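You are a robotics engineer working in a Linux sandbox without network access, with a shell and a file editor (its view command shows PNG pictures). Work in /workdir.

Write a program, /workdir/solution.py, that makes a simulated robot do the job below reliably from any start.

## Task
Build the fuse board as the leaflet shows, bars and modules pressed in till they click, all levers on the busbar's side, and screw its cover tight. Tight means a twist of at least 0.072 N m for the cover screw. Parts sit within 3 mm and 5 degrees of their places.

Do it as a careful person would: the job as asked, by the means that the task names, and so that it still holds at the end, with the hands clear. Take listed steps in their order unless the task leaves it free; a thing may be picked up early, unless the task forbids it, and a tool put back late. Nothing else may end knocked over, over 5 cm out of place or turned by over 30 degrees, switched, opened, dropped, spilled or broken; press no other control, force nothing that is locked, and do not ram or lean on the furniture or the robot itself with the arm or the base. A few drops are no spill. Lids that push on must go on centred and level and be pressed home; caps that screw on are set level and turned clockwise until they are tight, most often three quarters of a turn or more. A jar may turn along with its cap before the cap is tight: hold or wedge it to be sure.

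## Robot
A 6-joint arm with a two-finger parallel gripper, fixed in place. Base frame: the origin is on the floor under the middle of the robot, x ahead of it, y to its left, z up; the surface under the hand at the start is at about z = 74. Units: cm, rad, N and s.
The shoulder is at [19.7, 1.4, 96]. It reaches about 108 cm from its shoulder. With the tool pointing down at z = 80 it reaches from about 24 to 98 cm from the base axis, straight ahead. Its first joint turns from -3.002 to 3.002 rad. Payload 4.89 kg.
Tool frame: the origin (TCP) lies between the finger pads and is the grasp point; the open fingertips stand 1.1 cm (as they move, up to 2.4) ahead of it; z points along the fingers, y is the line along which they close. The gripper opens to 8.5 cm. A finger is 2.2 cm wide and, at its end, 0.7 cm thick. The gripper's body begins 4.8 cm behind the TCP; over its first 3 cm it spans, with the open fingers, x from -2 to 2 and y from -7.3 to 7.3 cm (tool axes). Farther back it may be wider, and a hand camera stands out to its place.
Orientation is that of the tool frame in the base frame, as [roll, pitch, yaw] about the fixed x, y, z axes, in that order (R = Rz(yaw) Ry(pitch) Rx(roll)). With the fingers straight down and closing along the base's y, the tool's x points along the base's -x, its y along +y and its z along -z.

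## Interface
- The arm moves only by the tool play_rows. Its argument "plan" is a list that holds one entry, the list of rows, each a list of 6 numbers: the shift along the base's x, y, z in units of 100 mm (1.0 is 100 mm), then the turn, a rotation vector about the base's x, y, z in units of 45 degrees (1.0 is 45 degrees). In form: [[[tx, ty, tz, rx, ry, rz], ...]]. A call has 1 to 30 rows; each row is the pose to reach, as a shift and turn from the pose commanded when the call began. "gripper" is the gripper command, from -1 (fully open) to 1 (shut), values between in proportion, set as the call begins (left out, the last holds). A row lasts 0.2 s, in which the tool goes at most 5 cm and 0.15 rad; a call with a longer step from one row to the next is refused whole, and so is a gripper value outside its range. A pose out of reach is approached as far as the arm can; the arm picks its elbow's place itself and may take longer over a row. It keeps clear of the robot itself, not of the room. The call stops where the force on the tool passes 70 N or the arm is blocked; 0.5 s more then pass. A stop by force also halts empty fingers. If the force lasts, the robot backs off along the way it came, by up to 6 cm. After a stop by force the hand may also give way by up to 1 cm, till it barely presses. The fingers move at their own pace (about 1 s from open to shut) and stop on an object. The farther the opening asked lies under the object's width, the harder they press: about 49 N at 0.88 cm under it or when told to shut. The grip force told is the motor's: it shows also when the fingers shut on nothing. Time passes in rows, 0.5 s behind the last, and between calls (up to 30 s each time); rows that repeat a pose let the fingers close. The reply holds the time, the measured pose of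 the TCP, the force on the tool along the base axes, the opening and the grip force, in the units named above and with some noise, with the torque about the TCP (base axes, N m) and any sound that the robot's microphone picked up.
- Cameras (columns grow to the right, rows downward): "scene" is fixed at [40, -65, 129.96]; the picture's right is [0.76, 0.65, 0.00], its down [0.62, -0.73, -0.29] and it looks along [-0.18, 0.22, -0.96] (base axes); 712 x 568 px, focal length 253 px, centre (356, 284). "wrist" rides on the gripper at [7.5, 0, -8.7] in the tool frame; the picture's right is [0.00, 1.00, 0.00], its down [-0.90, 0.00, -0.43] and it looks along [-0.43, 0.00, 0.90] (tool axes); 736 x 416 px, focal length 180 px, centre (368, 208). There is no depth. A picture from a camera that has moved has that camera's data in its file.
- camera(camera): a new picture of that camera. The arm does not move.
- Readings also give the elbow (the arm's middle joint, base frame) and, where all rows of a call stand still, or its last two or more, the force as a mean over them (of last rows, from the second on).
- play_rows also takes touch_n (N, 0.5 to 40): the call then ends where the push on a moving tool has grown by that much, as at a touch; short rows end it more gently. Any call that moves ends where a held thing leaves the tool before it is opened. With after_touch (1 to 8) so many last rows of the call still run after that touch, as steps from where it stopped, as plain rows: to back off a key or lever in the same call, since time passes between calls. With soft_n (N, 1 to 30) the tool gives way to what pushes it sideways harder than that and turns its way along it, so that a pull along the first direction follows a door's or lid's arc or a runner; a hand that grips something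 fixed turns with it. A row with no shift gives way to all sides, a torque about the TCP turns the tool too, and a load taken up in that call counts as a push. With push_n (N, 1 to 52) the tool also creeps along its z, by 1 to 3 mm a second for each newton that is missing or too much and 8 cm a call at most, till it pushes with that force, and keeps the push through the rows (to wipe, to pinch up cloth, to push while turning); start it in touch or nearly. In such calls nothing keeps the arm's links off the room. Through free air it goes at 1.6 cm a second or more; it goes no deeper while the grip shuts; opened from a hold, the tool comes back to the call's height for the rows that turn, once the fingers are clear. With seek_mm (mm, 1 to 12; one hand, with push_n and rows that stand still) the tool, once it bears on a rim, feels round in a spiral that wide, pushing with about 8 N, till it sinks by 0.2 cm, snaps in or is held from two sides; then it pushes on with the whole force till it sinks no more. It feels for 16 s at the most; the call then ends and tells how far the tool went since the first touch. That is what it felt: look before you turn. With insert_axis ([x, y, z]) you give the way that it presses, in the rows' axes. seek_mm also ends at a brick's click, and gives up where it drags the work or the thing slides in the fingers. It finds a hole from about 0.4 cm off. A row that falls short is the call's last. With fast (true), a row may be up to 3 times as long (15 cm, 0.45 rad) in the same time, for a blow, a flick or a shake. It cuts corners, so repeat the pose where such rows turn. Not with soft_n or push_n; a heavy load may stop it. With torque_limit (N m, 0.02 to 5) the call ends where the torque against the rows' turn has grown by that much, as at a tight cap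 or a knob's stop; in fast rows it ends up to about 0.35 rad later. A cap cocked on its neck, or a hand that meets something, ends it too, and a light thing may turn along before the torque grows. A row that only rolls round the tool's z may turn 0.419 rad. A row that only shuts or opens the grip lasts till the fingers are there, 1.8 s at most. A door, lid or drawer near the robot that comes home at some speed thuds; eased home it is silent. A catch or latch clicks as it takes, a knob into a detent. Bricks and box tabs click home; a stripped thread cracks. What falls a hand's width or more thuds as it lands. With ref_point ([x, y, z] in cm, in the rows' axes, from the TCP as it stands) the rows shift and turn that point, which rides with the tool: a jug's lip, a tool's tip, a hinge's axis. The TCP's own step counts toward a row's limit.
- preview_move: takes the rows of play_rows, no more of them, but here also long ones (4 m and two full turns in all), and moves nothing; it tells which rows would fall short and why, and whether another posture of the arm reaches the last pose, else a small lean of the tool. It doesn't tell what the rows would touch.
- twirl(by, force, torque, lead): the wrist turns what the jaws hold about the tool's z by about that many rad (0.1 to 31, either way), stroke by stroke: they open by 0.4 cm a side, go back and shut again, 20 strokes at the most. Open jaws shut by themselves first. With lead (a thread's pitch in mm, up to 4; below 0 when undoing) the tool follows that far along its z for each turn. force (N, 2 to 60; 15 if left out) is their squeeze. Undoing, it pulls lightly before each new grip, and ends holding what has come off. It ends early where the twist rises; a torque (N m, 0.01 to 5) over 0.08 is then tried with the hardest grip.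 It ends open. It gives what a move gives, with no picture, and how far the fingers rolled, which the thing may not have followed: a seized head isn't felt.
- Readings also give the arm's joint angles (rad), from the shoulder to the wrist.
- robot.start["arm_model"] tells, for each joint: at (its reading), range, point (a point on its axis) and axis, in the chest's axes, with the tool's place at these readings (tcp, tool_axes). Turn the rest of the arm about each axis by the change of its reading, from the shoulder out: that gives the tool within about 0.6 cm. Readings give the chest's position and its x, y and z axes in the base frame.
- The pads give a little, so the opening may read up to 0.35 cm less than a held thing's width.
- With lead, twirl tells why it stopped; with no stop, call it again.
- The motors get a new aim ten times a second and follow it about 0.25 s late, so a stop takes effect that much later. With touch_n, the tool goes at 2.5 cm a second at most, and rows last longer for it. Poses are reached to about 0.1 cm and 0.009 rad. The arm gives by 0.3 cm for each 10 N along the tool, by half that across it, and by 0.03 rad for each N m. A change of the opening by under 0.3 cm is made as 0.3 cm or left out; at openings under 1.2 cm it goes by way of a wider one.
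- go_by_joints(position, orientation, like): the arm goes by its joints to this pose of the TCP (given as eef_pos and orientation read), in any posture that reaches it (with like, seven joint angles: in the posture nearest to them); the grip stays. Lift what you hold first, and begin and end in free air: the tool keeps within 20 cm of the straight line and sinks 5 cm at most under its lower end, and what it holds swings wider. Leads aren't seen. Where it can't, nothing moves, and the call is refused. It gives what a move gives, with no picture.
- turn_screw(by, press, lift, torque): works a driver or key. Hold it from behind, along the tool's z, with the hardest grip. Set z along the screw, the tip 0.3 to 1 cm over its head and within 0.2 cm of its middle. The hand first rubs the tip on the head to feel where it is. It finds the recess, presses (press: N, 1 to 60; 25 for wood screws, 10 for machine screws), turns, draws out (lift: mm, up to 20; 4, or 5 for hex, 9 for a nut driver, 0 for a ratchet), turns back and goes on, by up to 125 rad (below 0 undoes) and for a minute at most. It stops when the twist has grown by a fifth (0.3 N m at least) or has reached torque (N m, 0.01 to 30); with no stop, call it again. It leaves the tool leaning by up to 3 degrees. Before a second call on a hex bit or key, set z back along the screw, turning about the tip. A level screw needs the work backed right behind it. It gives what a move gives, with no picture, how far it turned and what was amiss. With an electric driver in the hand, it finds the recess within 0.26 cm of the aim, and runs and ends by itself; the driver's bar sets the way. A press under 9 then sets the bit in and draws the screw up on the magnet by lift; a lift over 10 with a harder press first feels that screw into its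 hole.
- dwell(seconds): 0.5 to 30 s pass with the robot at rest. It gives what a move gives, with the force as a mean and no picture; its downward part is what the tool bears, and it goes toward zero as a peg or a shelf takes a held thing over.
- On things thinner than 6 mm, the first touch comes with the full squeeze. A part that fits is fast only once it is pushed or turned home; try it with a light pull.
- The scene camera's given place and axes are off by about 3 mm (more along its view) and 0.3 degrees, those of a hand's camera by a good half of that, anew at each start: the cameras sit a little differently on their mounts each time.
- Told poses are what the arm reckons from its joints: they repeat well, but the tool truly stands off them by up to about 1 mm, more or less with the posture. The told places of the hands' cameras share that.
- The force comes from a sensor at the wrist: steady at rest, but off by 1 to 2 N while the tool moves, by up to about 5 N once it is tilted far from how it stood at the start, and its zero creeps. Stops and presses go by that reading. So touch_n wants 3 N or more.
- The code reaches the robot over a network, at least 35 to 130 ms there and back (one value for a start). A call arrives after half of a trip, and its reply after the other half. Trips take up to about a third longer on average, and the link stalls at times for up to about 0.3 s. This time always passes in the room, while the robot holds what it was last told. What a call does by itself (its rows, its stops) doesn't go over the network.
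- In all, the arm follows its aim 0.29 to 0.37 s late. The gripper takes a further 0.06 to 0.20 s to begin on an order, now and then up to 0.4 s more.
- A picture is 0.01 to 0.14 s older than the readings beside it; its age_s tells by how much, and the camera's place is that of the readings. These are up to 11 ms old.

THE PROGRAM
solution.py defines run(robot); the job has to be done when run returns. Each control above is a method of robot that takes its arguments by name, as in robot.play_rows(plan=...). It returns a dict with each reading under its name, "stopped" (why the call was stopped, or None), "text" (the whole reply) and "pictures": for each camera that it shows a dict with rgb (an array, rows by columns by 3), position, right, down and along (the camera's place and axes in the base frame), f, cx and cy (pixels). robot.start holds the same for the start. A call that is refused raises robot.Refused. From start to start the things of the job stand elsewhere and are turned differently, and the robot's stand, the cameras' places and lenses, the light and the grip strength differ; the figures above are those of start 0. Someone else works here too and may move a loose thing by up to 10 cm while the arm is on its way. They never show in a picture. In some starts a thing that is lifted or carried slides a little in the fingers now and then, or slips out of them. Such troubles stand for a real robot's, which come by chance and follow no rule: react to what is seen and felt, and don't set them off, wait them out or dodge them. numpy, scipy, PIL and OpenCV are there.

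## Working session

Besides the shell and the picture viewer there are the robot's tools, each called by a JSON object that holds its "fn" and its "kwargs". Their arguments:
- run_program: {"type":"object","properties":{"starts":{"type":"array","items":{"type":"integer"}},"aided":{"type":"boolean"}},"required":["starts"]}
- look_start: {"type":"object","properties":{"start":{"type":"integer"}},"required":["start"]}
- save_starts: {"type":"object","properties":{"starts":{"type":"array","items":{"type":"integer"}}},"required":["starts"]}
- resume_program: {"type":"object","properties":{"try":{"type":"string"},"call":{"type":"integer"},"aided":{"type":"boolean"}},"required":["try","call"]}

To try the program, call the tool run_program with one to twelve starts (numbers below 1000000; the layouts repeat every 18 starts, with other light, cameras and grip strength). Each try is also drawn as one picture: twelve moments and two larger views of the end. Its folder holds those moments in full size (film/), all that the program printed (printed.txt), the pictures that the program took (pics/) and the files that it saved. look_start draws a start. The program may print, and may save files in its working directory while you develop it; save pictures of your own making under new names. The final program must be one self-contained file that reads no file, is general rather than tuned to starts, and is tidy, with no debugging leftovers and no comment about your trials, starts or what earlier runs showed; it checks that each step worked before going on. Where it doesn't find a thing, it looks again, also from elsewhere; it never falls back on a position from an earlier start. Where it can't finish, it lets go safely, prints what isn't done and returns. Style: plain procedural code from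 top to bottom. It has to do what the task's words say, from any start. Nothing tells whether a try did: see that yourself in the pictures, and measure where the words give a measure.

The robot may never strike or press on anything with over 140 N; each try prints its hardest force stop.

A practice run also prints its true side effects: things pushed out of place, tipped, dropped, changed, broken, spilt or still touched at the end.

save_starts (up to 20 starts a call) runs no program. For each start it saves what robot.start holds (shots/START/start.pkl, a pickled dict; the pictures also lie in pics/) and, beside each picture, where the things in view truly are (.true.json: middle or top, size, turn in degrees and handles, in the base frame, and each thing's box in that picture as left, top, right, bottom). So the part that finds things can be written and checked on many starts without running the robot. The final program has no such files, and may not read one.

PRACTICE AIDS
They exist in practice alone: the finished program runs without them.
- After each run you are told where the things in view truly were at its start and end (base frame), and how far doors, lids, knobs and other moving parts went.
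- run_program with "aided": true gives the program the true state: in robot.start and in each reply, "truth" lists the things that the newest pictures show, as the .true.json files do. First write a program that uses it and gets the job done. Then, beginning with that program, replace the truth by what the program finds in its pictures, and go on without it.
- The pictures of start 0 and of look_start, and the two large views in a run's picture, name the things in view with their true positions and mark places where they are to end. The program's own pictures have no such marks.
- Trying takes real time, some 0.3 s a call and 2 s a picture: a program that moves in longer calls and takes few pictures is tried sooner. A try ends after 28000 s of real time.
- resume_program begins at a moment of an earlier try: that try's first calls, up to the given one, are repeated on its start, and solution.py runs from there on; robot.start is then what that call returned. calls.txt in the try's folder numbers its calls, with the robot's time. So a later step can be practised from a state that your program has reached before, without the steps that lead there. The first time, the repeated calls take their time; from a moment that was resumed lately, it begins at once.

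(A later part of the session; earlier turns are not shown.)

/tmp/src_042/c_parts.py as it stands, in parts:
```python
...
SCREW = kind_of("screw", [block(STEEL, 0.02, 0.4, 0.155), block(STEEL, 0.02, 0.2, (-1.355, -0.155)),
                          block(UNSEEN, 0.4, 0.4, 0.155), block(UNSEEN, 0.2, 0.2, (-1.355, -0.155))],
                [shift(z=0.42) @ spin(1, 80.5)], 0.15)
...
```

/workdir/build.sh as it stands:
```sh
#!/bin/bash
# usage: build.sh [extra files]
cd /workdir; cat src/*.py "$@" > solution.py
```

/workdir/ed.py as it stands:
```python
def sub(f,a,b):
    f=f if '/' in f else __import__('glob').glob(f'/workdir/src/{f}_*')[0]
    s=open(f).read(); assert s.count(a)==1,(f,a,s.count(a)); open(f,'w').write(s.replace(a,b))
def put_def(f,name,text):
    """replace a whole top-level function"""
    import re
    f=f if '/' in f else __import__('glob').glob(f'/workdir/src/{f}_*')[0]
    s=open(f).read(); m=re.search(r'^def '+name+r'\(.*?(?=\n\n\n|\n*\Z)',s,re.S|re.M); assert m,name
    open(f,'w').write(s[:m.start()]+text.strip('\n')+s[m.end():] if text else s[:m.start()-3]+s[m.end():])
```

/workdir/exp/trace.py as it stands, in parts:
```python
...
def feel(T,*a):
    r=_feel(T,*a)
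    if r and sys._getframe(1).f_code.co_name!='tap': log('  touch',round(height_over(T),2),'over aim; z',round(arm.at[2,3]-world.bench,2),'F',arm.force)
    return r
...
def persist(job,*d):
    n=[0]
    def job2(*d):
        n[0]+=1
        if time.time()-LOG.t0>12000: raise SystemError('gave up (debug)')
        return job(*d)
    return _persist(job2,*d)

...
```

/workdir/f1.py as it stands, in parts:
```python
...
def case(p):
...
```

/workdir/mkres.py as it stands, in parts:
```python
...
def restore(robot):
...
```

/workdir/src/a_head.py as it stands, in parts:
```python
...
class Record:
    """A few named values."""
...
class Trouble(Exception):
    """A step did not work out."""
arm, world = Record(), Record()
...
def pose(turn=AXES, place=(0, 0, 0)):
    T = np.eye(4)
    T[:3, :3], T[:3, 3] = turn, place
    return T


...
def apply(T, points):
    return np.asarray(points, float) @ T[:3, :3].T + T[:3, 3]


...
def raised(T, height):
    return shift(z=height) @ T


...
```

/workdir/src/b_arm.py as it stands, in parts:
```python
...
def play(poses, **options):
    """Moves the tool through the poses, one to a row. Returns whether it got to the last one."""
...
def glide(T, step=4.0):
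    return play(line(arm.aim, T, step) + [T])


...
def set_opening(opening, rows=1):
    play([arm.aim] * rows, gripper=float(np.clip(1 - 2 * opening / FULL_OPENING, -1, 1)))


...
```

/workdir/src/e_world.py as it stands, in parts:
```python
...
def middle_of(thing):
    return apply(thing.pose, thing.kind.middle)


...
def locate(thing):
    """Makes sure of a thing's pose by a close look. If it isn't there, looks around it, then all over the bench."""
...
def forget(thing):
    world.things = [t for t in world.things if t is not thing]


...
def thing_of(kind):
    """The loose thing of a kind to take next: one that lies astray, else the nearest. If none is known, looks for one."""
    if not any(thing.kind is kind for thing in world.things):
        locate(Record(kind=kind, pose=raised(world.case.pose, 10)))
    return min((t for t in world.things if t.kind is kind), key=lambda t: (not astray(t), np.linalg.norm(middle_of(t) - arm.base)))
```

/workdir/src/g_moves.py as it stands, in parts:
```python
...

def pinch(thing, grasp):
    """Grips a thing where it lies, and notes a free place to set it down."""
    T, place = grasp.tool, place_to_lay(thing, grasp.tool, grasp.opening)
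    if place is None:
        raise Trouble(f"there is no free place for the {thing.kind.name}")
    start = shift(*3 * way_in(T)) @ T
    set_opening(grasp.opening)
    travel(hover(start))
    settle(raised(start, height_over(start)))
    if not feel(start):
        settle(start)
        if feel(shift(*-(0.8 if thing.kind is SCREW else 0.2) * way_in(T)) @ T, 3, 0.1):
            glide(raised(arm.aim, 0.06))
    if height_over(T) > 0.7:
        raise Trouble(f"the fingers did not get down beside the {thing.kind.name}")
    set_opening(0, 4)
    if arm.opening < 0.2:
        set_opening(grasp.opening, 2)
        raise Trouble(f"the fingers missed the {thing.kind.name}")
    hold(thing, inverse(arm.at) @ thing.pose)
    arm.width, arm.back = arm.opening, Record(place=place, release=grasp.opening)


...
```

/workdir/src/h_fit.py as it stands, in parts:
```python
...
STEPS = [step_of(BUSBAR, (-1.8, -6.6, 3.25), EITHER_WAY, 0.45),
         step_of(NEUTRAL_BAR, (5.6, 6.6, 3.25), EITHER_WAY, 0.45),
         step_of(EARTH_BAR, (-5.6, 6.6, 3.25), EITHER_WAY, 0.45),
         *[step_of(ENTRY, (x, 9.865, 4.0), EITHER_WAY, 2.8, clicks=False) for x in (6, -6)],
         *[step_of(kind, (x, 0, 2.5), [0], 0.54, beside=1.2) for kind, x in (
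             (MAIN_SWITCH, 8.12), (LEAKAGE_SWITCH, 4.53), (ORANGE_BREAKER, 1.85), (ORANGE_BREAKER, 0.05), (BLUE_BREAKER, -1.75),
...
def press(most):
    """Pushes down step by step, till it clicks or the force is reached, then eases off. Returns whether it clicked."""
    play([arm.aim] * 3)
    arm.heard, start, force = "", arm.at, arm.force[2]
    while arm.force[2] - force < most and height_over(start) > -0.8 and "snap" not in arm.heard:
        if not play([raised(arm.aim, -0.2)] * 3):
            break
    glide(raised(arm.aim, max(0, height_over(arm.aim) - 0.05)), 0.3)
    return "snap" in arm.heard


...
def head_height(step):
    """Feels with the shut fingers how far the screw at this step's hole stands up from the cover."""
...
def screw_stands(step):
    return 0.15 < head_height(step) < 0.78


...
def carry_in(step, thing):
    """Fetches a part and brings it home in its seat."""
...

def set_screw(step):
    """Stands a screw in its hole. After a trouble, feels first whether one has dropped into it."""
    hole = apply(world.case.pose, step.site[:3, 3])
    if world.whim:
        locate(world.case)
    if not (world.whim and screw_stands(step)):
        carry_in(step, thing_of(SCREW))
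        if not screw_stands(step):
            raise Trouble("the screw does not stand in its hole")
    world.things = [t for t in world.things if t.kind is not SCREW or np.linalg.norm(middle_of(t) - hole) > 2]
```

```bash
cd /workdir && cat src/f_plan.py
```

```text
# ---------------------------------------------------------------- choosing grasps and places

TRANSFER_COST = 3.0
DRIVER_LEAN = 31


def add_grasp(kind, T, width, cost, final, lean, grope=False):
    """Lists a tool pose in the thing's frame as a grasp, with the rests in which it keeps the hand off the bench."""
    opening = min(width + 1.6, FULL_OPENING)
    if gap(moved(T, hand(opening)), kind.bulk) < 0.05:
        return
    rests = [-(rest @ T)[2, 2] > np.cos(np.radians(lean + 0.5))
             and all(lowest(moved(rest @ T, hand(w)[:2])) > 0 and lowest(moved(rest @ T, hand(w)[2:])) > 0.25 for w in (width, opening))
             and lowest(moved(rest @ T, hand(width)[2:7])) > 0.8 for rest in kind.rests]
    if any(rests):
        kind.grasps.append(Record(pose=T, width=width, cost=cost, final=final, rests=rests, grope=grope))


def add_grasps(kind, axis, width, centre, angles=range(0, 360, 15), floor=None, cost=0.0, final=False, lean=66):
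    """Grasps that close along one of the thing's axes on the centre, coming from the angles given about that axis.
    The fingertips stop short of the bench in each rest, and of the floor, a height on the thing."""
    for angle in angles:
        back = spin(axis, angle)[:3, 1 if axis == 2 else 2]
        limits = [(rest[2, :3], 0.15 - rest[2, 3]) for rest in kind.rests if rest[2, :3] @ back > 0.3] + [(UP, floor)] * bool(floor)
        for y in (AXES[axis], -AXES[axis]):
            x, tip = np.cross(back, y), centre - 0.9 * back
            for up, level in limits:
                tip = tip + up * max(0, level + PAD * abs(x @ up) - tip @ up)
            T = pose(np.column_stack([x, y, -back]), tip + back * fingertip(width))
            add_grasp(kind, T, width, cost + final * abs(angle) / 15, final, lean)


def list_grasps():
    """All the ways in which each kind of thing may be held. The final ones are those that can fit it."""
    for kind in (MAIN_SWITCH, LEAKAGE_SWITCH, ORANGE_BREAKER, BLUE_BREAKER, GREEN_BREAKER, BLANK):
        width = 2 * kind.bulk[0, 3]
        for aside in (0,) if width > 2 else (-0.5, 0.5) if kind is BLANK else (-0.5,):
            add_grasps(kind, 1, 4.44, (aside, 0, 5.9), [0], 5.0, final=True)
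        add_grasps(kind, 1, 4.44, (0, 0, 4.0 if kind is BLANK else 5.6), floor=None if kind is BLANK else 4.85)
        add_grasps(kind, 0, width, (0, 0, 4.5))
        for end in (-3.5, 3.5) * (kind is not BLANK):
            add_grasps(kind, 2, 4.68, (0, end + np.sign(end) * 0.3, 2.34), cost=1.0)
    add_grasps(BLANK, 2, 6.47, (0, 0, 3.715), cost=1.0)
    for kind in (EARTH_BAR, NEUTRAL_BAR):
        add_grasps(kind, 1, 0.9, (0, 0, 2.45), [0], 1.55, final=True)
        add_grasps(kind, 0, 8.0, (0, 0, 0.9), cost=0.5)
        add_grasps(kind, 1, 1.2, (0, 0, 0.9))
        for along in (-2.5, 0, 2.5):
            add_grasps(kind, 2, 2.4, (along, 0, 1.2), cost=0.2 * abs(along))
    add_grasps(BUSBAR, 1, 1.2, (0, 0, 1.6), [0], 0.75, final=True, lean=90)
    for along in (-5.4, 0, 5.4):
        add_grasps(BUSBAR, 1, 1.2, (along, 0, 0.9), cost=0.2 * abs(along))
        add_grasps(BUSBAR, 2, 2.6, (along, 0, 1.3), cost=0.2 * abs(along))
    add_grasps(ENTRY, 1, 1.38, (0, 0, 2.5), [0], 1.6, final=True)
    add_grasps(ENTRY, 1, 1.38, (0, 0, 1.9))
    add_grasps(ENTRY, 0, 4.6, (0, 0, 1.7))
    add_grasps(COVER, 1, 6.62, (0, 0, 2.0), range(-45, 46, 15), 1.3, final=True)
    add_grasps(DRIVER, 1, 3.26, (0, 0, 15.0), range(-135, -44, 15))
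    add_grasps(DRIVER, 1, 3.26, (0, 0, 16.7), [-DRIVER_LEAN], final=True)
    lying = SCREW.rests[0]
    for lean, turn in [(61, 180), (64, 180)] + [(lean, turn) for lean in (0, 30, -30, 45) for turn in (0, 180)]:
        corner = shift(lying[0, 3] + 0.05 * (lean > 50), 0, 0.04) @ spin(2, turn) @ spin(1, -lean) @ spin(0, 180)
        T = inverse(lying) @ corner @ shift(PAD * np.sign(lean), 0, -fingertip(0.8))
        add_grasp(SCREW, T, 0.8, abs(lean - 64) / 4 * (lean > 50), lean > 50, 66, grope=True)


def spots_for(thing, shun):
    """The roomiest free places on the bench, away from a point to shun if there is one, and a cost for each."""
    low, size = arm.base[:2] - (20, 100), (120, 200)
    x, y = np.meshgrid(np.arange(size[0]) + low[0], np.arange(size[1]) + low[1])
    room = distance_transform_edt(footprints(corners_of(obstacles(thing)), low, size, 1.0) == 0)
    inside, radius = distance_transform_edt(footprints([world.outline], low, size, 1.0)), np.hypot(x - arm.base[0], y - arm.base[1])
    cost = 0.15 * np.maximum(12 - room, 0) + 0.15 * np.maximum(12 - inside, 0) + 0.03 * abs(radius - 66)
    cost[(room < 2.5) | (inside < 5) | (radius > 90)] = np.inf
    if shun is not None:
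        cost[np.hypot(x - shun[0], y - shun[1]) < 18] = np.inf
    spots = []
    while len(spots) < 24 and np.isfinite(cost.min()):
        best = np.unravel_index(cost.argmin(), cost.shape)
        spots.append((shift(x[best], y[best], world.bench), cost[best]))
        cost[np.hypot(x - x[best], y - y[best]) < 5.5] = np.inf
    return spots


def rest_of(thing):
    return int(np.argmax([rest[2, :3] @ thing.pose[2, :3] for rest in thing.kind.rests]))


def room_for_hand(T, width, others):
    """The clearance of the hand and arm at T, and the opening that the fingers have room for."""
    links = np.vstack([arm_outline(T), arm_outline(above(T, hand(width), world.bench + world.headroom))])
    room = min(gap(moved(T, hand(width)), others), gap(links, others) - 1, lowest(links) - world.bench - 1)
    for opening in np.minimum(width + np.array([1.6, 0.9, 0.6 if width < 1 else 0.9]), FULL_OPENING):
        opened = gap(moved(T, hand(opening)), others)
        if opened > 0.5:
            break
    return min(room, opened), opening


def room_for_thing(kind, T, others):
    boxes = moved(T, kind.bulk)
    return min(gap(boxes, others), *[cv2.pointPolygonTest(world.outline, tuple(p), True) - 1 for p in boxes[:, :2]])


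def plan(thing, goals=(), fitting=False, shun=None, without=None):
    """The first transfer of the cheapest way to bring a thing to one of the goals, setting it down and taking it anew as needed.
    Without goals, any free place away from the point to shun will do. Gives None if there is no way."""
    kind, others = thing.kind, obstacles(thing, without)
    usable, final = np.array([g.rests for g in kind.grasps]).T, np.array([g.final for g in kind.grasps])
    rows = [(thing.pose, usable[rest_of(thing)], 0.0)] + [(T, final if fitting else usable[0], 0.0) for T in goals]
    rows += [(spot @ spin(2, yaw) @ rest, usable[k], price) for spot, price in spots_for(thing, shun)
             for k, rest in enumerate(kind.rests) for yaw in range(0, 360, 15) if goals or k == rest_of(thing)]
    places, allowed, prices = map(np.array, zip(*rows))
    tools = places[:, None] @ np.array([g.pose for g in kind.grasps])
    lifted = tools.copy()
    lifted[..., 2, 3] += np.maximum(world.bench + world.headroom + 1 - places[:, 2:3, 3], 4)
    cost = strain(tools) + prices[:, None] / 2 + [g.cost for g in kind.grasps] + world.whim * world.dice.random(allowed.shape)
    cost[~(allowed & reachable(tools) & reachable(lifted))] = np.inf
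    ends, openings = np.arange(1, 1 + len(goals) if goals else len(places)), {}
    while True:
        to_go = np.full(len(places), np.inf)
        to_go[ends] = 0
        for _ in range(4):
            holding = (cost + to_go[:, None]).min(0)
            to_go = np.minimum(to_go, (cost + holding).min(1) + TRANSFER_COST)
        if np.isinf(to_go[0]):
            return None
        path, place = [], 0
        while to_go[place] > 0:
            grasp = (cost[place] + holding).argmin()
            path += [(place, grasp), (place := (cost[:, grasp] + to_go).argmin(), grasp)]
        unchecked = [pair for pair in path if pair not in openings]
        if not unchecked:
            return Record(grasp=kind.grasps[path[0][1]], opening=openings[path[0]], place=places[path[1][0]],
                                   release=openings[path[1]], last=len(path) == 2)
        for place, grasp in unchecked:
            room, openings[place, grasp] = room_for_hand(tools[place, grasp], kind.grasps[grasp].width, others)
            if fitting and place in ends:
                cost[place, grasp] += np.inf if room < 0.1 else 0
            else:
                cost[place, grasp] += np.inf if room < 0.3 else 1.2 * max(0, 1.5 - room)
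            if place > len(goals) and room_for_thing(kind, places[place], others) < 1.5:
                cost[place] = np.inf


def pinches(thing):
    """The tool poses whose pads would meet two opposite faces of a thing as it lies, each with a cost and the thing's width there."""
    boxes, middle, grain = moved(thing.pose, thing.kind.bulk), middle_of(thing), 0.2
    line_up, found = np.arange(-thing.kind.radius - 2, thing.kind.radius + 3.6, grain), []
    for y in thing.pose[:3, :3].T[abs(thing.pose[2, :3]) < 0.8]:
        for angle in range(-60, 61, 15):
            back = rotation_matrix(y * np.radians(angle)) @ unit(UP - y[2] * y)
            plane = middle + line_up[:, None, None] * np.cross(back, y) + line_up[:, None] * back
            faces = [40 - first_hit((plane + 40 * way).reshape(-1, 3), np.tile(-way, (plane.size // 3, 1)), boxes)[0] for way in (y, -y)]
            faces = sliding_window_view(np.reshape(faces, (2, *plane.shape[:2])), (11, 18), (1, 2))[:, ::2, ::2]
            reach = faces.max((3, 4))
            area = (faces > reach[..., None, None] - 0.1).all(0).sum((2, 3)) * grain ** 2
            for i, j in np.argwhere((area > 0.2) & (reach.sum(0) < 8.1)):
                width, tip = reach[:, i, j].sum(), plane[2 * i + 5, 2 * j] - grain / 2 * back + y * (reach[0, i, j] - reach[1, i, j]) / 2
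                cost = 1 / area[i, j] + 0.25 * np.linalg.norm((tip + back - middle)[:2])
                found += [(cost, width, pose(np.column_stack([np.cross(back, way), way, -back]), tip + fingertip(width) * back)) for way in (y, -y)]
    return found


def way_in(T):
    """The steepest direction in the plane of the pads."""
    return unit(UP - T[2, 1] * T[:3, 1])


def room_to_pinch(thing, T, width, others):
    """The clearance of the hand on its way in to a pinch, and the opening that suits it best."""
    body, rooms = moved(thing.pose, thing.kind.bulk), []
    for spare in np.minimum((1.8, 1.1, 0.7, 0.45), FULL_OPENING - width):
        room = min(spare / 2, lowest(moved(T, hand(width))) - world.bench + 0.2, gap(moved(T, hand(width)), others, 1.0))
        for far in (0, 1.5, 3):
            outline = moved(shift(*far * way_in(T)) @ T, hand(width + spare))
            room = min(room, gap(outline, others, 1.0), gap(outline, body, 1.0) + 0.1) if room > -0.1 else room
        rooms.append((room, width + spare))
    return max(rooms)


def ways_to_lay(thing, T, opening):
    """The rests in which a thing held by the tool pose T can be laid on the bench; if there is none, the way it lies now."""
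    kind, outline = thing.kind, moved(inverse(thing.pose) @ T, hand(opening))
    rests = [rest for rest in kind.rests if (rest @ inverse(thing.pose) @ T)[2, 2] < -0.4
             and lowest(moved(rest, outline[:2])) > -0.3 and lowest(moved(rest, outline[2:])) > 0.2]
    as_it_is = pose(thing.pose[:3, :3]) @ pose(place=-kind.middle)
    return rests or [raised(as_it_is, -lowest(moved(as_it_is, np.vstack([kind.bulk, outline]))))], bool(rests)


def place_to_lay(thing, T, opening):
    """A free place on the bench for a thing held by the tool pose T; None if there is none."""
    grasp, others = inverse(thing.pose) @ T, obstacles(thing)
    choices = [(price, spot @ spin(2, yaw) @ rest) for rest in ways_to_lay(thing, T, opening)[0]
               for spot, price in spots_for(thing, None) for yaw in range(0, 360, 30)]
    for _, place in sorted(choices, key=lambda c: c[0] + strain(c[1] @ grasp)):
        if reachable(place @ grasp) and reachable(raised(place @ grasp, world.headroom + 1)):
            if room_for_thing(thing.kind, place, others) > 2 and room_for_hand(place @ grasp, opening, others)[0] > 0.5:
                return place
    return None


def reachable_from_above(T):
    return reachable(T) and reachable(raised(T, max(4, world.bench + world.headroom + 3 - T[2, 3])))


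def best_pinch(thing, others):
    """The best way to take a thing as it lies, with its cost, which is infinite if there is no way."""
    best = Record(cost=np.inf)
    choices = [(cost + strain(T) + world.whim * world.dice.random(), round(width, 2), T) for cost, width, T in pinches(thing)]
    for cost, width, T in sorted(choices, key=lambda c: c[0]):
        if cost < best.cost and gap(moved(T, pads(width + 0.4)), others, 0.1) > -0.05 and reachable_from_above(T):
            cost += 2.0 * (not ways_to_lay(thing, T, width)[1])
            if cost < best.cost and gap(arm_outline(T), others) > 1:
                room, opening = room_to_pinch(thing, T, width, others)
                cost += 8 * max(0, 0.5 - room)
                if room > -0.05 and cost < best.cost:
                    best = Record(cost=cost, tool=T, opening=opening)
    return best


def plan_nudge(thing):
    """A tool pose that sets the shut fingertips on a thing, the shift that drags it to where it is best taken, and the cost of taking it there."""
    body, others, choices = moved(thing.pose, thing.kind.bulk), obstacles(thing), [Record(cost=np.inf)]
    top = middle_of(thing) + 20 * UP
    top -= min(first_hit(top, -UP[None], body)[0][0], 20) * UP
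    tools = [pose(place=top) @ spin(2, side) @ spin(1, lean) @ tool_down(fingertip(0) * UP, turn)
             for lean in (0, 20, 40) for side in range(0, 360 if lean else 1, 45) for turn in range(0, 360, 15)]
    tools = sorted(filter(reachable_from_above, tools), key=strain)
    for side in range(0, 360, 45):
        steps = [shift(*far * spin(2, heading(world.case.pose[:3, 0]) + side)[:2, 0]) for far in (0, 1, 2, 3, 4)]
        steps = list(takewhile(lambda S: gap(moved(raised(S, 0.15), body), others) > min(0, gap(body, others)) - 0.1, steps))
        for T in tools if len(steps) > 1 else []:
            if all(gap(np.vstack([moved(S @ T, hand(0)), arm_outline(S @ T)]), others) > 0.1 for S in steps):
                after = Record(kind=thing.kind, pose=steps[-1] @ thing.pose)
                choices.append(Record(cost=min(best_pinch(after, others).cost, 30 - len(steps) + 4 * world.dice.random()), tool=T, way=steps[-1]))
                break
    return min(choices, key=lambda choice: choice.cost)
```

```bash
cd /workdir && grep -n "set_opening" runs/042_start96/solution.py | head -50; sed -n '/^def pick/,/^def check_hold/p' runs/042_start96/solution.py; cat ed.py
```

```text
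287:def set_opening(opening, rows=1):
1129:    set_opening(FULL_OPENING)
1135:    set_opening(opening)
1144:    set_opening(grasp.width - 0.4 if grasp.width > 1 and thing.kind is not DRIVER else 0, 3)
1146:        set_opening(opening, 2)
1180:    set_opening(opening, 3)
1309:    set_opening(0, 3)
1361:    set_opening(0)
1477:        set_opening(arm.opening - 0.28, 3)
1481:        set_opening(0, 3)
1682:    set_opening(FULL_OPENING); locate(world.case); before=case_views(); pose0=world.case.pose
1692:    at=arm.at@arm.grip; w=arm.opening; hold(None,None); set_opening(w+0.9,4); forget(thing); glide(hover(arm.aim),1.0); set_opening(FULL_OPENING)
def pick(thing, grasp, opening):
    """Takes a thing off the bench, after a last look at it."""
    set_opening(FULL_OPENING)
    travel(hover(thing.pose @ grasp.pose))
    expected = thing.pose
    if not refit(thing, look()) or distance(expected, thing.pose) > 0.6:
        raise Trouble(f"the {thing.kind.name} is no longer where it was seen")
    T = thing.pose @ grasp.pose
    set_opening(opening)
    settle(raised(T, height_over(T)))
    if not feel(raised(T, 1.8)):
        settle(raised(T, 1.8))
        if not feel(raised(T, 0.4 * grasp.grope), 4, 0.2) and grasp.grope and feel(raised(T, -0.4), 3, 0.05):
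            glide(raised(arm.aim, 0.06))
    if abs(height_over(T)) > 0.35:
        raise Trouble(f"the fingers did not get down beside the {thing.kind.name}")
    x, _, z = np.zeros(3) if grasp.grope else apply(inverse(arm.at), T[:3, 3])
    set_opening(grasp.width - 0.4 if grasp.width > 1 and thing.kind is not DRIVER else 0, 3)
    if not -0.45 < arm.opening - grasp.width < 0.3 or arm.reply["grip_force"] < 5:
        set_opening(opening, 2)
        raise Trouble(f"the fingers missed the {thing.kind.name}")
    hold(thing, shift(x, 0, z) @ inverse(grasp.pose))
    if thing.kind is DRIVER and world.home is None:
        world.home = thing.pose
    arm.width, arm.back = arm.opening, Record(place=thing.pose, release=opening)
    glide(raised(arm.aim, 2), 0.5)
    check_hold()


def still_held():
    return arm.held is not None and arm.opening > 0.8 * arm.width - 0.2 and arm.reply["grip_force"] > 2


def check_hold():
def sub(f,a,b):
    f=f if '/' in f else __import__('glob').glob(f'/workdir/src/{f}_*')[0]
    s=open(f).read(); assert s.count(a)==1,(f,a,s.count(a)); open(f,'w').write(s.replace(a,b))
def put_def(f,name,text):
    """replace a whole top-level function"""
    import re
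    f=f if '/' in f else __import__('glob').glob(f'/workdir/src/{f}_*')[0]
    s=open(f).read(); m=re.search(r'^def '+name+r'\(.*?(?=\n\n\n|\n*\Z)',s,re.S|re.M); assert m,name
    open(f,'w').write(s[:m.start()]+text.strip('\n')+s[m.end():] if text else s[:m.start()-3]+s[m.end():])
```

```bash
cd /workdir && cp -r src /tmp/src_043 && cat > /tmp/e1.py <<'EOF'
import sys; sys.path.insert(0,'/workdir')
from ed import *
sub('g','''def pick(thing, grasp, opening):''','''def squeeze(kind, width):
    """Closes the fingers on a thing as hard as carrying it needs; long things need the most. Returns whether they met anything."""
    step = 0.9 if kind.radius > 7 else 0.4
    for opening in np.arange(width - step, -step, -step):
        set_opening(opening, 3)
        if arm.reply["grip_force"] > 15:
            break
    return arm.opening > 0.2


def pick(thing, grasp, opening):''')
sub('g','''    set_opening(0, 3)
    if not -0.45 < arm.opening - grasp.width < 0.25:''','''    if not squeeze(thing.kind, grasp.width) or not -0.45 < arm.opening - grasp.width < 0.3:''')
sub('g','''arm.opening > 0.8 * arm.width - 0.2''','''arm.opening > 0.8 * arm.width - 0.2 and arm.reply["grip_force"] > 2''')
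sub('g','''    set_opening(0, 4)
    if arm.opening < 0.2:''','''    if not squeeze(thing.kind, grasp.width):''')
sub('f','''Record(cost=cost, tool=T, opening=opening)''','''Record(cost=cost, tool=T, width=width, opening=opening)''')
sub('h','''    """Pushes down step by step, till it clicks or the force is reached, then eases off. Returns whether it clicked."""
    play([arm.aim] * 3)''','''    """Grips hard and pushes down step by step, till it clicks or the force is reached, then eases off. Returns whether it clicked."""
    set_opening(0, 4)''')
sub('h','0.15 < head_height(step) < 0.78','0.15 < head_height(step) < 1.05')
sub('g','''    pinch(thing, grasp)
    if feel(raised(arm.aim, 3)''','''    pinch(thing, grasp)
    glide(raised(arm.aim, 0.2))
    if feel(raised(arm.aim, 3)''')
EOF
python /tmp/e1.py; ./lg 043_start104 0 100000 200 | grep -n -i -B3 -A12 "screw does not stand" | head -70
```

```text
(no output)
```

```bash
cd /workdir && for s in 102 103 104 105; do echo == $s; ./lr 043_start$s 0 100000 150 | tail -25; done
```

```text
== 102
 128 find_again busbar True astray True [-3.5 -9.2 4.8] tilt 38
 139 any 2 busbar case 4 score 0.39 [-3.4 -9.2 4.8] tilt 38 err [ 0.24 -0.71 0.62] tyaw -130.0 tilt 54
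 139 find_again busbar True astray True [-3.4 -9.2 4.8] tilt 38
 139 nudge TROUBLE there is no way to take the busbar
 139 install TROUBLE there is no way to take the busbar
 151 any 3 busbar case 4 score 0.38 [-3. -9.2 4.8] tilt 38 err [ 0.48 -0.42 0.62] tyaw -130.0 tilt 54
 151 find_again busbar True astray True [-3. -9.2 4.8] tilt 38
 160 pinch TROUBLE the fingers missed the busbar
 160 install TROUBLE the fingers missed the busbar
 172 any 4 busbar case 4 score 0.32 [-3.2 -9.3 4.8] tilt 39 err [ 0.35 -0.59 0.58] tyaw -130.0 tilt 54
 172 find_again busbar True astray True [-3.2 -9.3 4.8] tilt 39
 172 nudge TROUBLE there is no way to take the busbar
 172 install TROUBLE there is no way to take the busbar
 184 any 5 busbar case 4 score 0.35 [-3.3 -9.2 4.9] tilt 38 err [ 0.28 -0.6 0.67] tyaw -130.0 tilt 54
 184 find_again busbar True astray True [-3.3 -9.2 4.9] tilt 38
 193 pinch TROUBLE the fingers missed the busbar
 193 install TROUBLE the fingers missed the busbar
 205 any 6 busbar case 4 score 0.32 [-2.9 -9.3 4.7] tilt 38 err [ 0.58 -0.36 0.55] tyaw -130.0 tilt 54
 205 find_again busbar True astray True [-2.9 -9.3 4.7] tilt 38
 205 nudge TROUBLE there is no way to take the busbar
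 205 install TROUBLE there is no way to take the busbar
 217 any 7 busbar case 4 score 0.31 [-2.6 -9.2 4.8] tilt 38 err [ 0.78 -0.07 0.61] tyaw -130.0 tilt 54
 217 find_again busbar True astray True [-2.6 -9.2 4.8] tilt 38
 217 nudge TROUBLE there is no way to take the busbar
 217 install TROUBLE there is no way to take the busbar
== 103
 202 install TROUBLE there is no way to take the busbar
 214 any 8 busbar case 4 score 0.37 [-1.6 -8.8 3.6] tilt 69 err [-0.28 -0.27 0.93] tyaw -42.0 tilt 135
 214 find_again busbar True astray True [-1.6 -8.8 3.6] tilt 69
 221 nudge busbar cost 26.6 by [-4. -0.]
 221 rescue busbar done astray True
 230 any 9 busbar case 4 score 0.29 [-1.6 -9.1 2.5] tilt 152 err [-0.44 -0.49 -0.25] tyaw -42.0 tilt 135
 230 find_again busbar True astray True [-1.6 -9.1 2.5] tilt 152
 230 nudge TROUBLE there is no way to take the busbar
 230 install TROUBLE there is no way to take the busbar
 242 any 10 busbar case 4 score 0.36 [-1.5 -9.1 3.5] tilt 56 err [-0.43 -0.57 0.84] tyaw -42.0 tilt 135
 242 find_again busbar True astray True [-1.5 -9.1 3.5] tilt 56
 242 nudge TROUBLE there is no way to take the busbar
 242 install TROUBLE there is no way to take the busbar
 254 any 11 busbar case 4 score 0.32 [-2.2 -8.9 3.2] tilt 73 err [-0.8 0. 0.46] tyaw -42.0 tilt 135
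 254 find_again busbar True astray True [-2.2 -8.9 3.2] tilt 73
 254 nudge TROUBLE there is no way to take the busbar
 254 install TROUBLE there is no way to take the busbar
 266 any 12 busbar case 4 score 0.28 [-1.7 -9. 3.8] tilt 57 err [-0.4 -0.36 1.1 ] tyaw -42.0 tilt 135
 266 find_again busbar True astray True [-1.7 -9. 3.8] tilt 57
 273 nudge busbar cost 3.1 by [0. 4.]
 273 rescue busbar done astray True
 282 any 13 busbar case 4 score 0.24 [-1.6 -8.4 2.6] tilt 134 err [-0.06 0.05 -0.11] tyaw -42.0 tilt 135
 282 find_again busbar True astray True [-1.6 -8.4 2.6] tilt 134
 282 nudge TROUBLE there is no way to take the busbar
 282 install TROUBLE there is no way to take the busbar
== 104
1752 nudge orange lb cost 2.5 by [-0. -4.]
1752 rescue orange lb done astray True
1761 any 34 orange lb case 4 score 0.06 [-17.7 3.7 7.6] tilt 152 err [18.03 0.29 3.73] tyaw -144.0 tilt 0
1769 any 35 orange lb bench 2 score -0.01 [-22.9 -14.1 4.9] tilt 74 err [34.45 8.92 0.98] tyaw -144.0 tilt 0
1870 seek_everywhere orange lb False
1879 any 36 orange lb bench 4 score -0.01 [30.6 24.5 5.3] tilt 53 err [-30.39 20.62 1.43] tyaw -144.0 tilt 0
1888 any 37 orange lb case 4 score 0.06 [-17.3 3.3 7.4] tilt 152 err [18.08 0.82 3.46] tyaw -144.0 tilt 0
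1888 find_again orange lb True astray True [-17.3 3.3 7.4] tilt 152
1894 nudge orange lb cost 2.5 by [-0. -4.]
1894 rescue orange lb done astray True
1903 any 38 orange lb case 4 score 0.07 [-17.8 4.6 7.5] tilt 154 err [17.53 -0.37 3.63] tyaw -144.0 tilt 0
1911 any 39 orange lb bench 2 score 0.06 [-25.7 -14.7 4.5] tilt 99 err [36.94 7.31 0.65] tyaw -144.0 tilt 0
2013 seek_everywhere orange lb False
2022 any 40 orange lb bench 4 score -0.04 [5.9 5. 9.3] tilt 107 err [ 0.76 16.36 5.4 ] tyaw -144.0 tilt 0
2031 any 41 orange lb case 4 score 0.06 [-18.3 5.4 10. ] tilt 121 err [17.25 -1.32 6.11] tyaw -144.0 tilt 0
2031 find_again orange lb True astray True [-18.3 5.4 10. ] tilt 121
2037 nudge orange lb cost 1.9 by [ 4. -0.]
2037 rescue orange lb done astray True
2046 any 42 orange lb case 4 score 0.07 [-17.8 3.7 7.2] tilt 98 err [18.11 0.24 3.31] tyaw -144.0 tilt 0
2059 any 43 orange lb bench 4 score 0.00 [-23.1 6.2 3.5] tilt 124 err [19.98 -5.31 -0.38] tyaw -144.0 tilt 0
2160 seek_everywhere orange lb False
2165 any 44 orange lb bench 2 score 0.18 [-32.9 21.4 4.2] tilt 77 err [ 15.91 -22.94 0.27] tyaw -144.0 tilt 0
2165 find_again orange lb True astray True [-32.9 21.4 4.2] tilt 77
2165 nudge TROUBLE there is no way to take the orange lb
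2165 install TROUBLE there is no way to take the orange lb
== 105
2000 set_screw TROUBLE the fingers missed the screw
2013 head_height 0.86
2022 any 24 screw case 4 score 0.12 [12. -0.2 8.4] tilt 143 
2034 find_again screw True astray False [ 24.9 -22.8 0.3] tilt 80
2046 set_screw TROUBLE the fingers missed the screw
2059 head_height 0.87
2082 any 25 screw case 4 score 0.15 [11.7 -0.4 8.6] tilt 36 
2082 find_again screw True astray True [11.7 -0.4 8.6] tilt 36
2089 nudge screw cost 3.8 by [ 2.8 -2.8]
2089 rescue screw done astray True
2098 any 26 screw case 4 score 0.13 [11.9 -0.2 8.5] tilt 143 
2098 find_again screw True astray True [11.9 -0.2 8.5] tilt 143
2107 pinch screw cost 4.0 open 1.5 lean 0 h -0.40 w 0.88
2113 set_screw TROUBLE the screw is stuck
2126 head_height 0.88
2135 any 27 screw case 4 score 0.15 [12. -0.2 8.4] tilt 143 
2135 find_again screw True astray True [12. -0.2 8.4] tilt 143
2144 pinch screw cost 3.6 open 2.2 lean 0 h -0.41 w 0.88
2156 rescue screw done astray False
2169 . [ 43.14 -55.63 76.2 ] F [ 0.36 -1.54 0.86] w 0.0 stopped in row 2: the held thing left the tool
2170 set_screw TROUBLE the fingers missed the screw
2183 head_height 0.02
2191 find_again screw True astray False [30.1 -0.9 0.3] tilt 80
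2256 head_height 0.87
2256 set_screw TROUBLE the screw does not stand in its hole
```

```bash
cd /workdir && cat > /tmp/e2.py <<'EOF'
import sys; sys.path.insert(0,'/workdir')
from ed import *
put_def('h','set_screw','''
def set_screw(step):
    """Stands a screw in its hole. After a trouble, feels first whether one has dropped into it."""
    def screws_at_hole():
        return [t for t in world.things if t.kind is SCREW and np.linalg.norm(middle_of(t) - apply(world.case.pose, step.site[:3, 3])) < 2]

    if world.whim:
        locate(world.case)
    if not world.whim or any(abs(t.pose[2, 2]) < 0.5 for t in screws_at_hole()) or not screw_stands(step):
        screw = thing_of(SCREW)
        carry_in(step, screw)
        forget(screw)
        if not screw_stands(step):
            raise Trouble("the screw does not stand in its hole")
    for screw in screws_at_hole():
        forget(screw)
''')
EOF
python /tmp/e2.py; cat mkres.py; cat exp/s6.py; cat exp/res.py | cut -c1-200 | head -30; ls runs | tail -30; ls runs/033_start54/*.pkl | grep state; ls runs/043_start105/state*
```

```text
import sys,pickle,base64,zlib
w=pickle.load(open(sys.argv[1],'rb'))
if len(sys.argv)>2:
    v=pickle.load(open(sys.argv[2],'rb')); w['things']=[(n,p,1) for n,p in v['things']]; w['held']=v['held']; w['mount']=v['mount']
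blob=base64.b64encode(zlib.compress(pickle.dumps(w))).decode()
open('exp/res.py','w').write(f'''

import base64,zlib
def restore(robot):
    w=pickle.loads(zlib.decompress(base64.b64decode("{blob}")))
    arm.robot, arm.heard = robot, ""
    hold(None, None); list_grasps(); arm.base=w['base']; note(robot.start); arm.aim=arm.at; LOG.calls=w['calls']
    named={{k.name:k for k,_ in STOCK}}
    world.things=[Record(kind=named[t[0]],pose=t[1],score=t[2]) for t in w['things']]; world.case=world.things[0]
    world.outline=w['outline']; world.mount={{'wrist':w['mount'],'scene':np.eye(4)}}; world.tints=w['tints']; world.bench=w['bench']; world.headroom=12.0
    world.whim=0; world.dice=np.random.default_rng(0); world.views=[]; world.home=None
    for k,v in w.get('more',{{}}).items(): setattr(world,k,v)
    world.case.kind=kind_of('case',w['blocks'],[UPRIGHT],0.5)
    if w.get('held'):
        hold(thing_of(named[w['held'][0]]),w['held'][1]); arm.width=arm.opening
    return w
''')
def run(robot):
    restore(robot)
    for step in STEPS[-2:]: persist(install,step)
    persist(tighten,STEPS[-2:]); persist(put_back)


import base64,zlib
def restore(robot):
    w=pickle.loads(zlib.decompress(base64.b64decode("eJytmntcFNcVxxfY5SUKyMNdREBARVCk8dlPpXMFKypqFB8xUWsRVjEikt3FKIkWTXyg+6kmDo2vJhirJdEYmwSl1mauj5ha0ar9JIqPRtQiihGfidZqOnvvuevH0Z0dljt/5GTZO19/5/zOvXN
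    arm.robot, arm.heard = robot, ""
    hold(None, None); list_grasps(); arm.base=w['base']; note(robot.start); arm.aim=arm.at; LOG.calls=w['calls']
    named={k.name:k for k,_ in STOCK}
    world.things=[Record(kind=named[t[0]],pose=t[1],score=t[2]) for t in w['things']]; world.case=world.things[0]
    world.outline=w['outline']; world.mount={'wrist':w['mount'],'scene':np.eye(4)}; world.tints=w['tints']; world.bench=w['bench']; world.headroom=12.0
    world.whim=0; world.dice=np.random.default_rng(0); world.views=[]; world.home=None
    for k,v in w.get('more',{}).items(): setattr(world,k,v)
    world.case.kind=kind_of('case',w['blocks'],[UPRIGHT],0.5)
    if w.get('held'):
        hold(thing_of(named[w['held'][0]]),w['held'][1]); arm.width=arm.opening
    return w
039_start54
040_start54
041_start72
041_start73
041_start74
041_start75
041_start76
041_start77
041_start78
041_start79
041_start80
041_start81
041_start82
041_start83
042_start100
042_start101
042_start90
042_start91
042_start92
042_start93
042_start94
042_start95
042_start96
042_start97
042_start98
042_start99
043_start102
043_start103
043_start104
043_start105
runs/033_start54/state_0044.pkl
runs/033_start54/state_0086.pkl
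runs/033_start54/state_0419.pkl
runs/033_start54/state_0480.pkl
runs/033_start54/state_0509.pkl
runs/033_start54/state_0539.pkl
runs/033_start54/state_0595.pkl
runs/033_start54/state_0673.pkl
runs/033_start54/state_0705.pkl
runs/033_start54/state_0738.pkl
runs/033_start54/state_0772.pkl
runs/033_start54/state_0806.pkl
runs/033_start54/state_0839.pkl
runs/033_start54/state_0912.pkl
runs/033_start54/state_1032.pkl
runs/033_start54/state_1062.pkl
runs/033_start54/state_1115.pkl
runs/043_start105/state_0047.pkl
runs/043_start105/state_0254.pkl
runs/043_start105/state_0462.pkl
runs/043_start105/state_0550.pkl
runs/043_start105/state_0881.pkl
runs/043_start105/state_1083.pkl
runs/043_start105/state_1174.pkl
runs/043_start105/state_1266.pkl
runs/043_start105/state_1309.pkl
runs/043_start105/state_1351.pkl
runs/043_start105/state_1456.pkl
runs/043_start105/state_1560.pkl
runs/043_start105/state_1607.pkl
runs/043_start105/state_1650.pkl
runs/043_start105/state_1823.pkl
runs/043_start105/state_1863.pkl
```

```bash
cd /workdir && sed -i 's/world.views=\[\]; world.home=None/world.views=[]; world.album=[]; world.home=None/' mkres.py && python mkres.py runs/033_start54/state_1062.pkl && cat > exp/s6.py <<'EOF'
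def run(robot):
    restore(robot)
    for step in STEPS[-2:]: persist(picture_case); persist(set_screw,step)
    persist(picture_case); persist(tighten,STEPS[-2:]); persist(put_back)
EOF
./build.sh exp/trace.py exp/res.py exp/s6.py && python -c "import solution"
```

```text
(no output)
```

{"fn": "resume_program", "kwargs": {"try": "033_start54", "call": 1062, "aided": true}}

```text
start 54: the program ran to its end; ended at 6424 s after 1863 calls; force stops 0; side effects: fb driver on the floor; picture: runs/044_start54/film.png
truly, at the start (base frame, cm): fuse board case middle [63.1, -48.6, 77.7], turned 126.0 degrees; cable entry middle [54.0, -28.2, 75.7], turned -23.0 degrees; cable entry middle [68.0, -10.4, 75.7], turned 38.0 degrees; fuse board cover middle [85.8, -29.3, 75.3], turned -132.0 degrees; earth bar middle [20.3, -69.7, 74.6], turned 73.0 degrees; neutral bar middle [14.8, -64.8, 74.6], turned 38.0 degrees; busbar middle [45.0, -35.2, 75.3], turned -138.0 degrees; main switch middle [32.8, -51.9, 75.8], turned 105.0 degrees; earth leakage switch middle [32.7, -86.7, 75.8], turned -102.0 degrees; orange lever breaker middle [30.7, -67.8, 77.9], turned -133.0 degrees; orange lever breaker middle [42.9, -59.6, 77.9], turned -122.0 degrees; blue lever breaker middle [52.2, -62.1, 77.9], turned -132.0 degrees; blue lever breaker middle [44.4, -71.5, 77.9], turned -148.0 degrees; green lever breaker middle [48.7, -84.2, 77.9], turned -166.0 degrees; green lever breaker middle [37.9, -63.3, 77.9], turned -145.0 degrees; blanking module middle [65.5, -23.0, 74.9], turned 29.0 degrees
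truly, at the end (base frame, cm): fuse board case middle [63.0, -48.5, 77.7], turned 126.0 degrees; cable entry middle [51.6, -49.5, 79.7], turned -55.0 degrees; cable entry middle [58.7, -59.1, 79.7], turned -54.0 degrees; fuse board cover middle [63.0, -48.4, 81.9], turned 126.0 degrees; main switch middle [58.3, -41.9, 80.4], turned 126.0 degrees; earth leakage switch middle [60.4, -44.9, 80.4], turned 126.0 degrees; orange lever breaker middle [63.0, -48.5, 80.4], turned 126.0 degrees; orange lever breaker middle [62.0, -47.0, 80.4], turned 126.0 degrees; blue lever breaker middle [64.1, -50.0, 80.4], turned 126.0 degrees; blue lever breaker middle [65.2, -51.4, 80.4], turned 126.0 degrees; green lever breaker middle [67.3, -54.3, 80.4], turned 126.0 degrees; green lever breaker middle [66.2, -52.9, 80.4], turned 126.0 degrees; blanking module middle [68.3, -55.8, 80.0], turned 126.0 degrees; cover screw middle [56.2, -39.0, 81.3], turned 41.0 degrees; fuse board leaflet middle [81.9, -70.9, 87.3], turned -132.0 degrees
Trouble: the screwdriver found no screw in the hole.
Trouble: the screwdriver's tip was not seen.
Trouble: the screwdriver was not found.
Trouble: the screwdriver was not found.
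Trouble: the screwdriver was not found.
Trouble: the screwdriver was not found.
Trouble: the screwdriver was not found.
Trouble: the screwdriver was not found.
Trouble: the screwdriver was not found.
Trouble: the screwdriver was not found.
Trouble: the screwdriver was not found.
Trouble: the screwdriver was not found.
Trouble: the screwdriver was not found.
Trouble: the screwdriver was not found.
```

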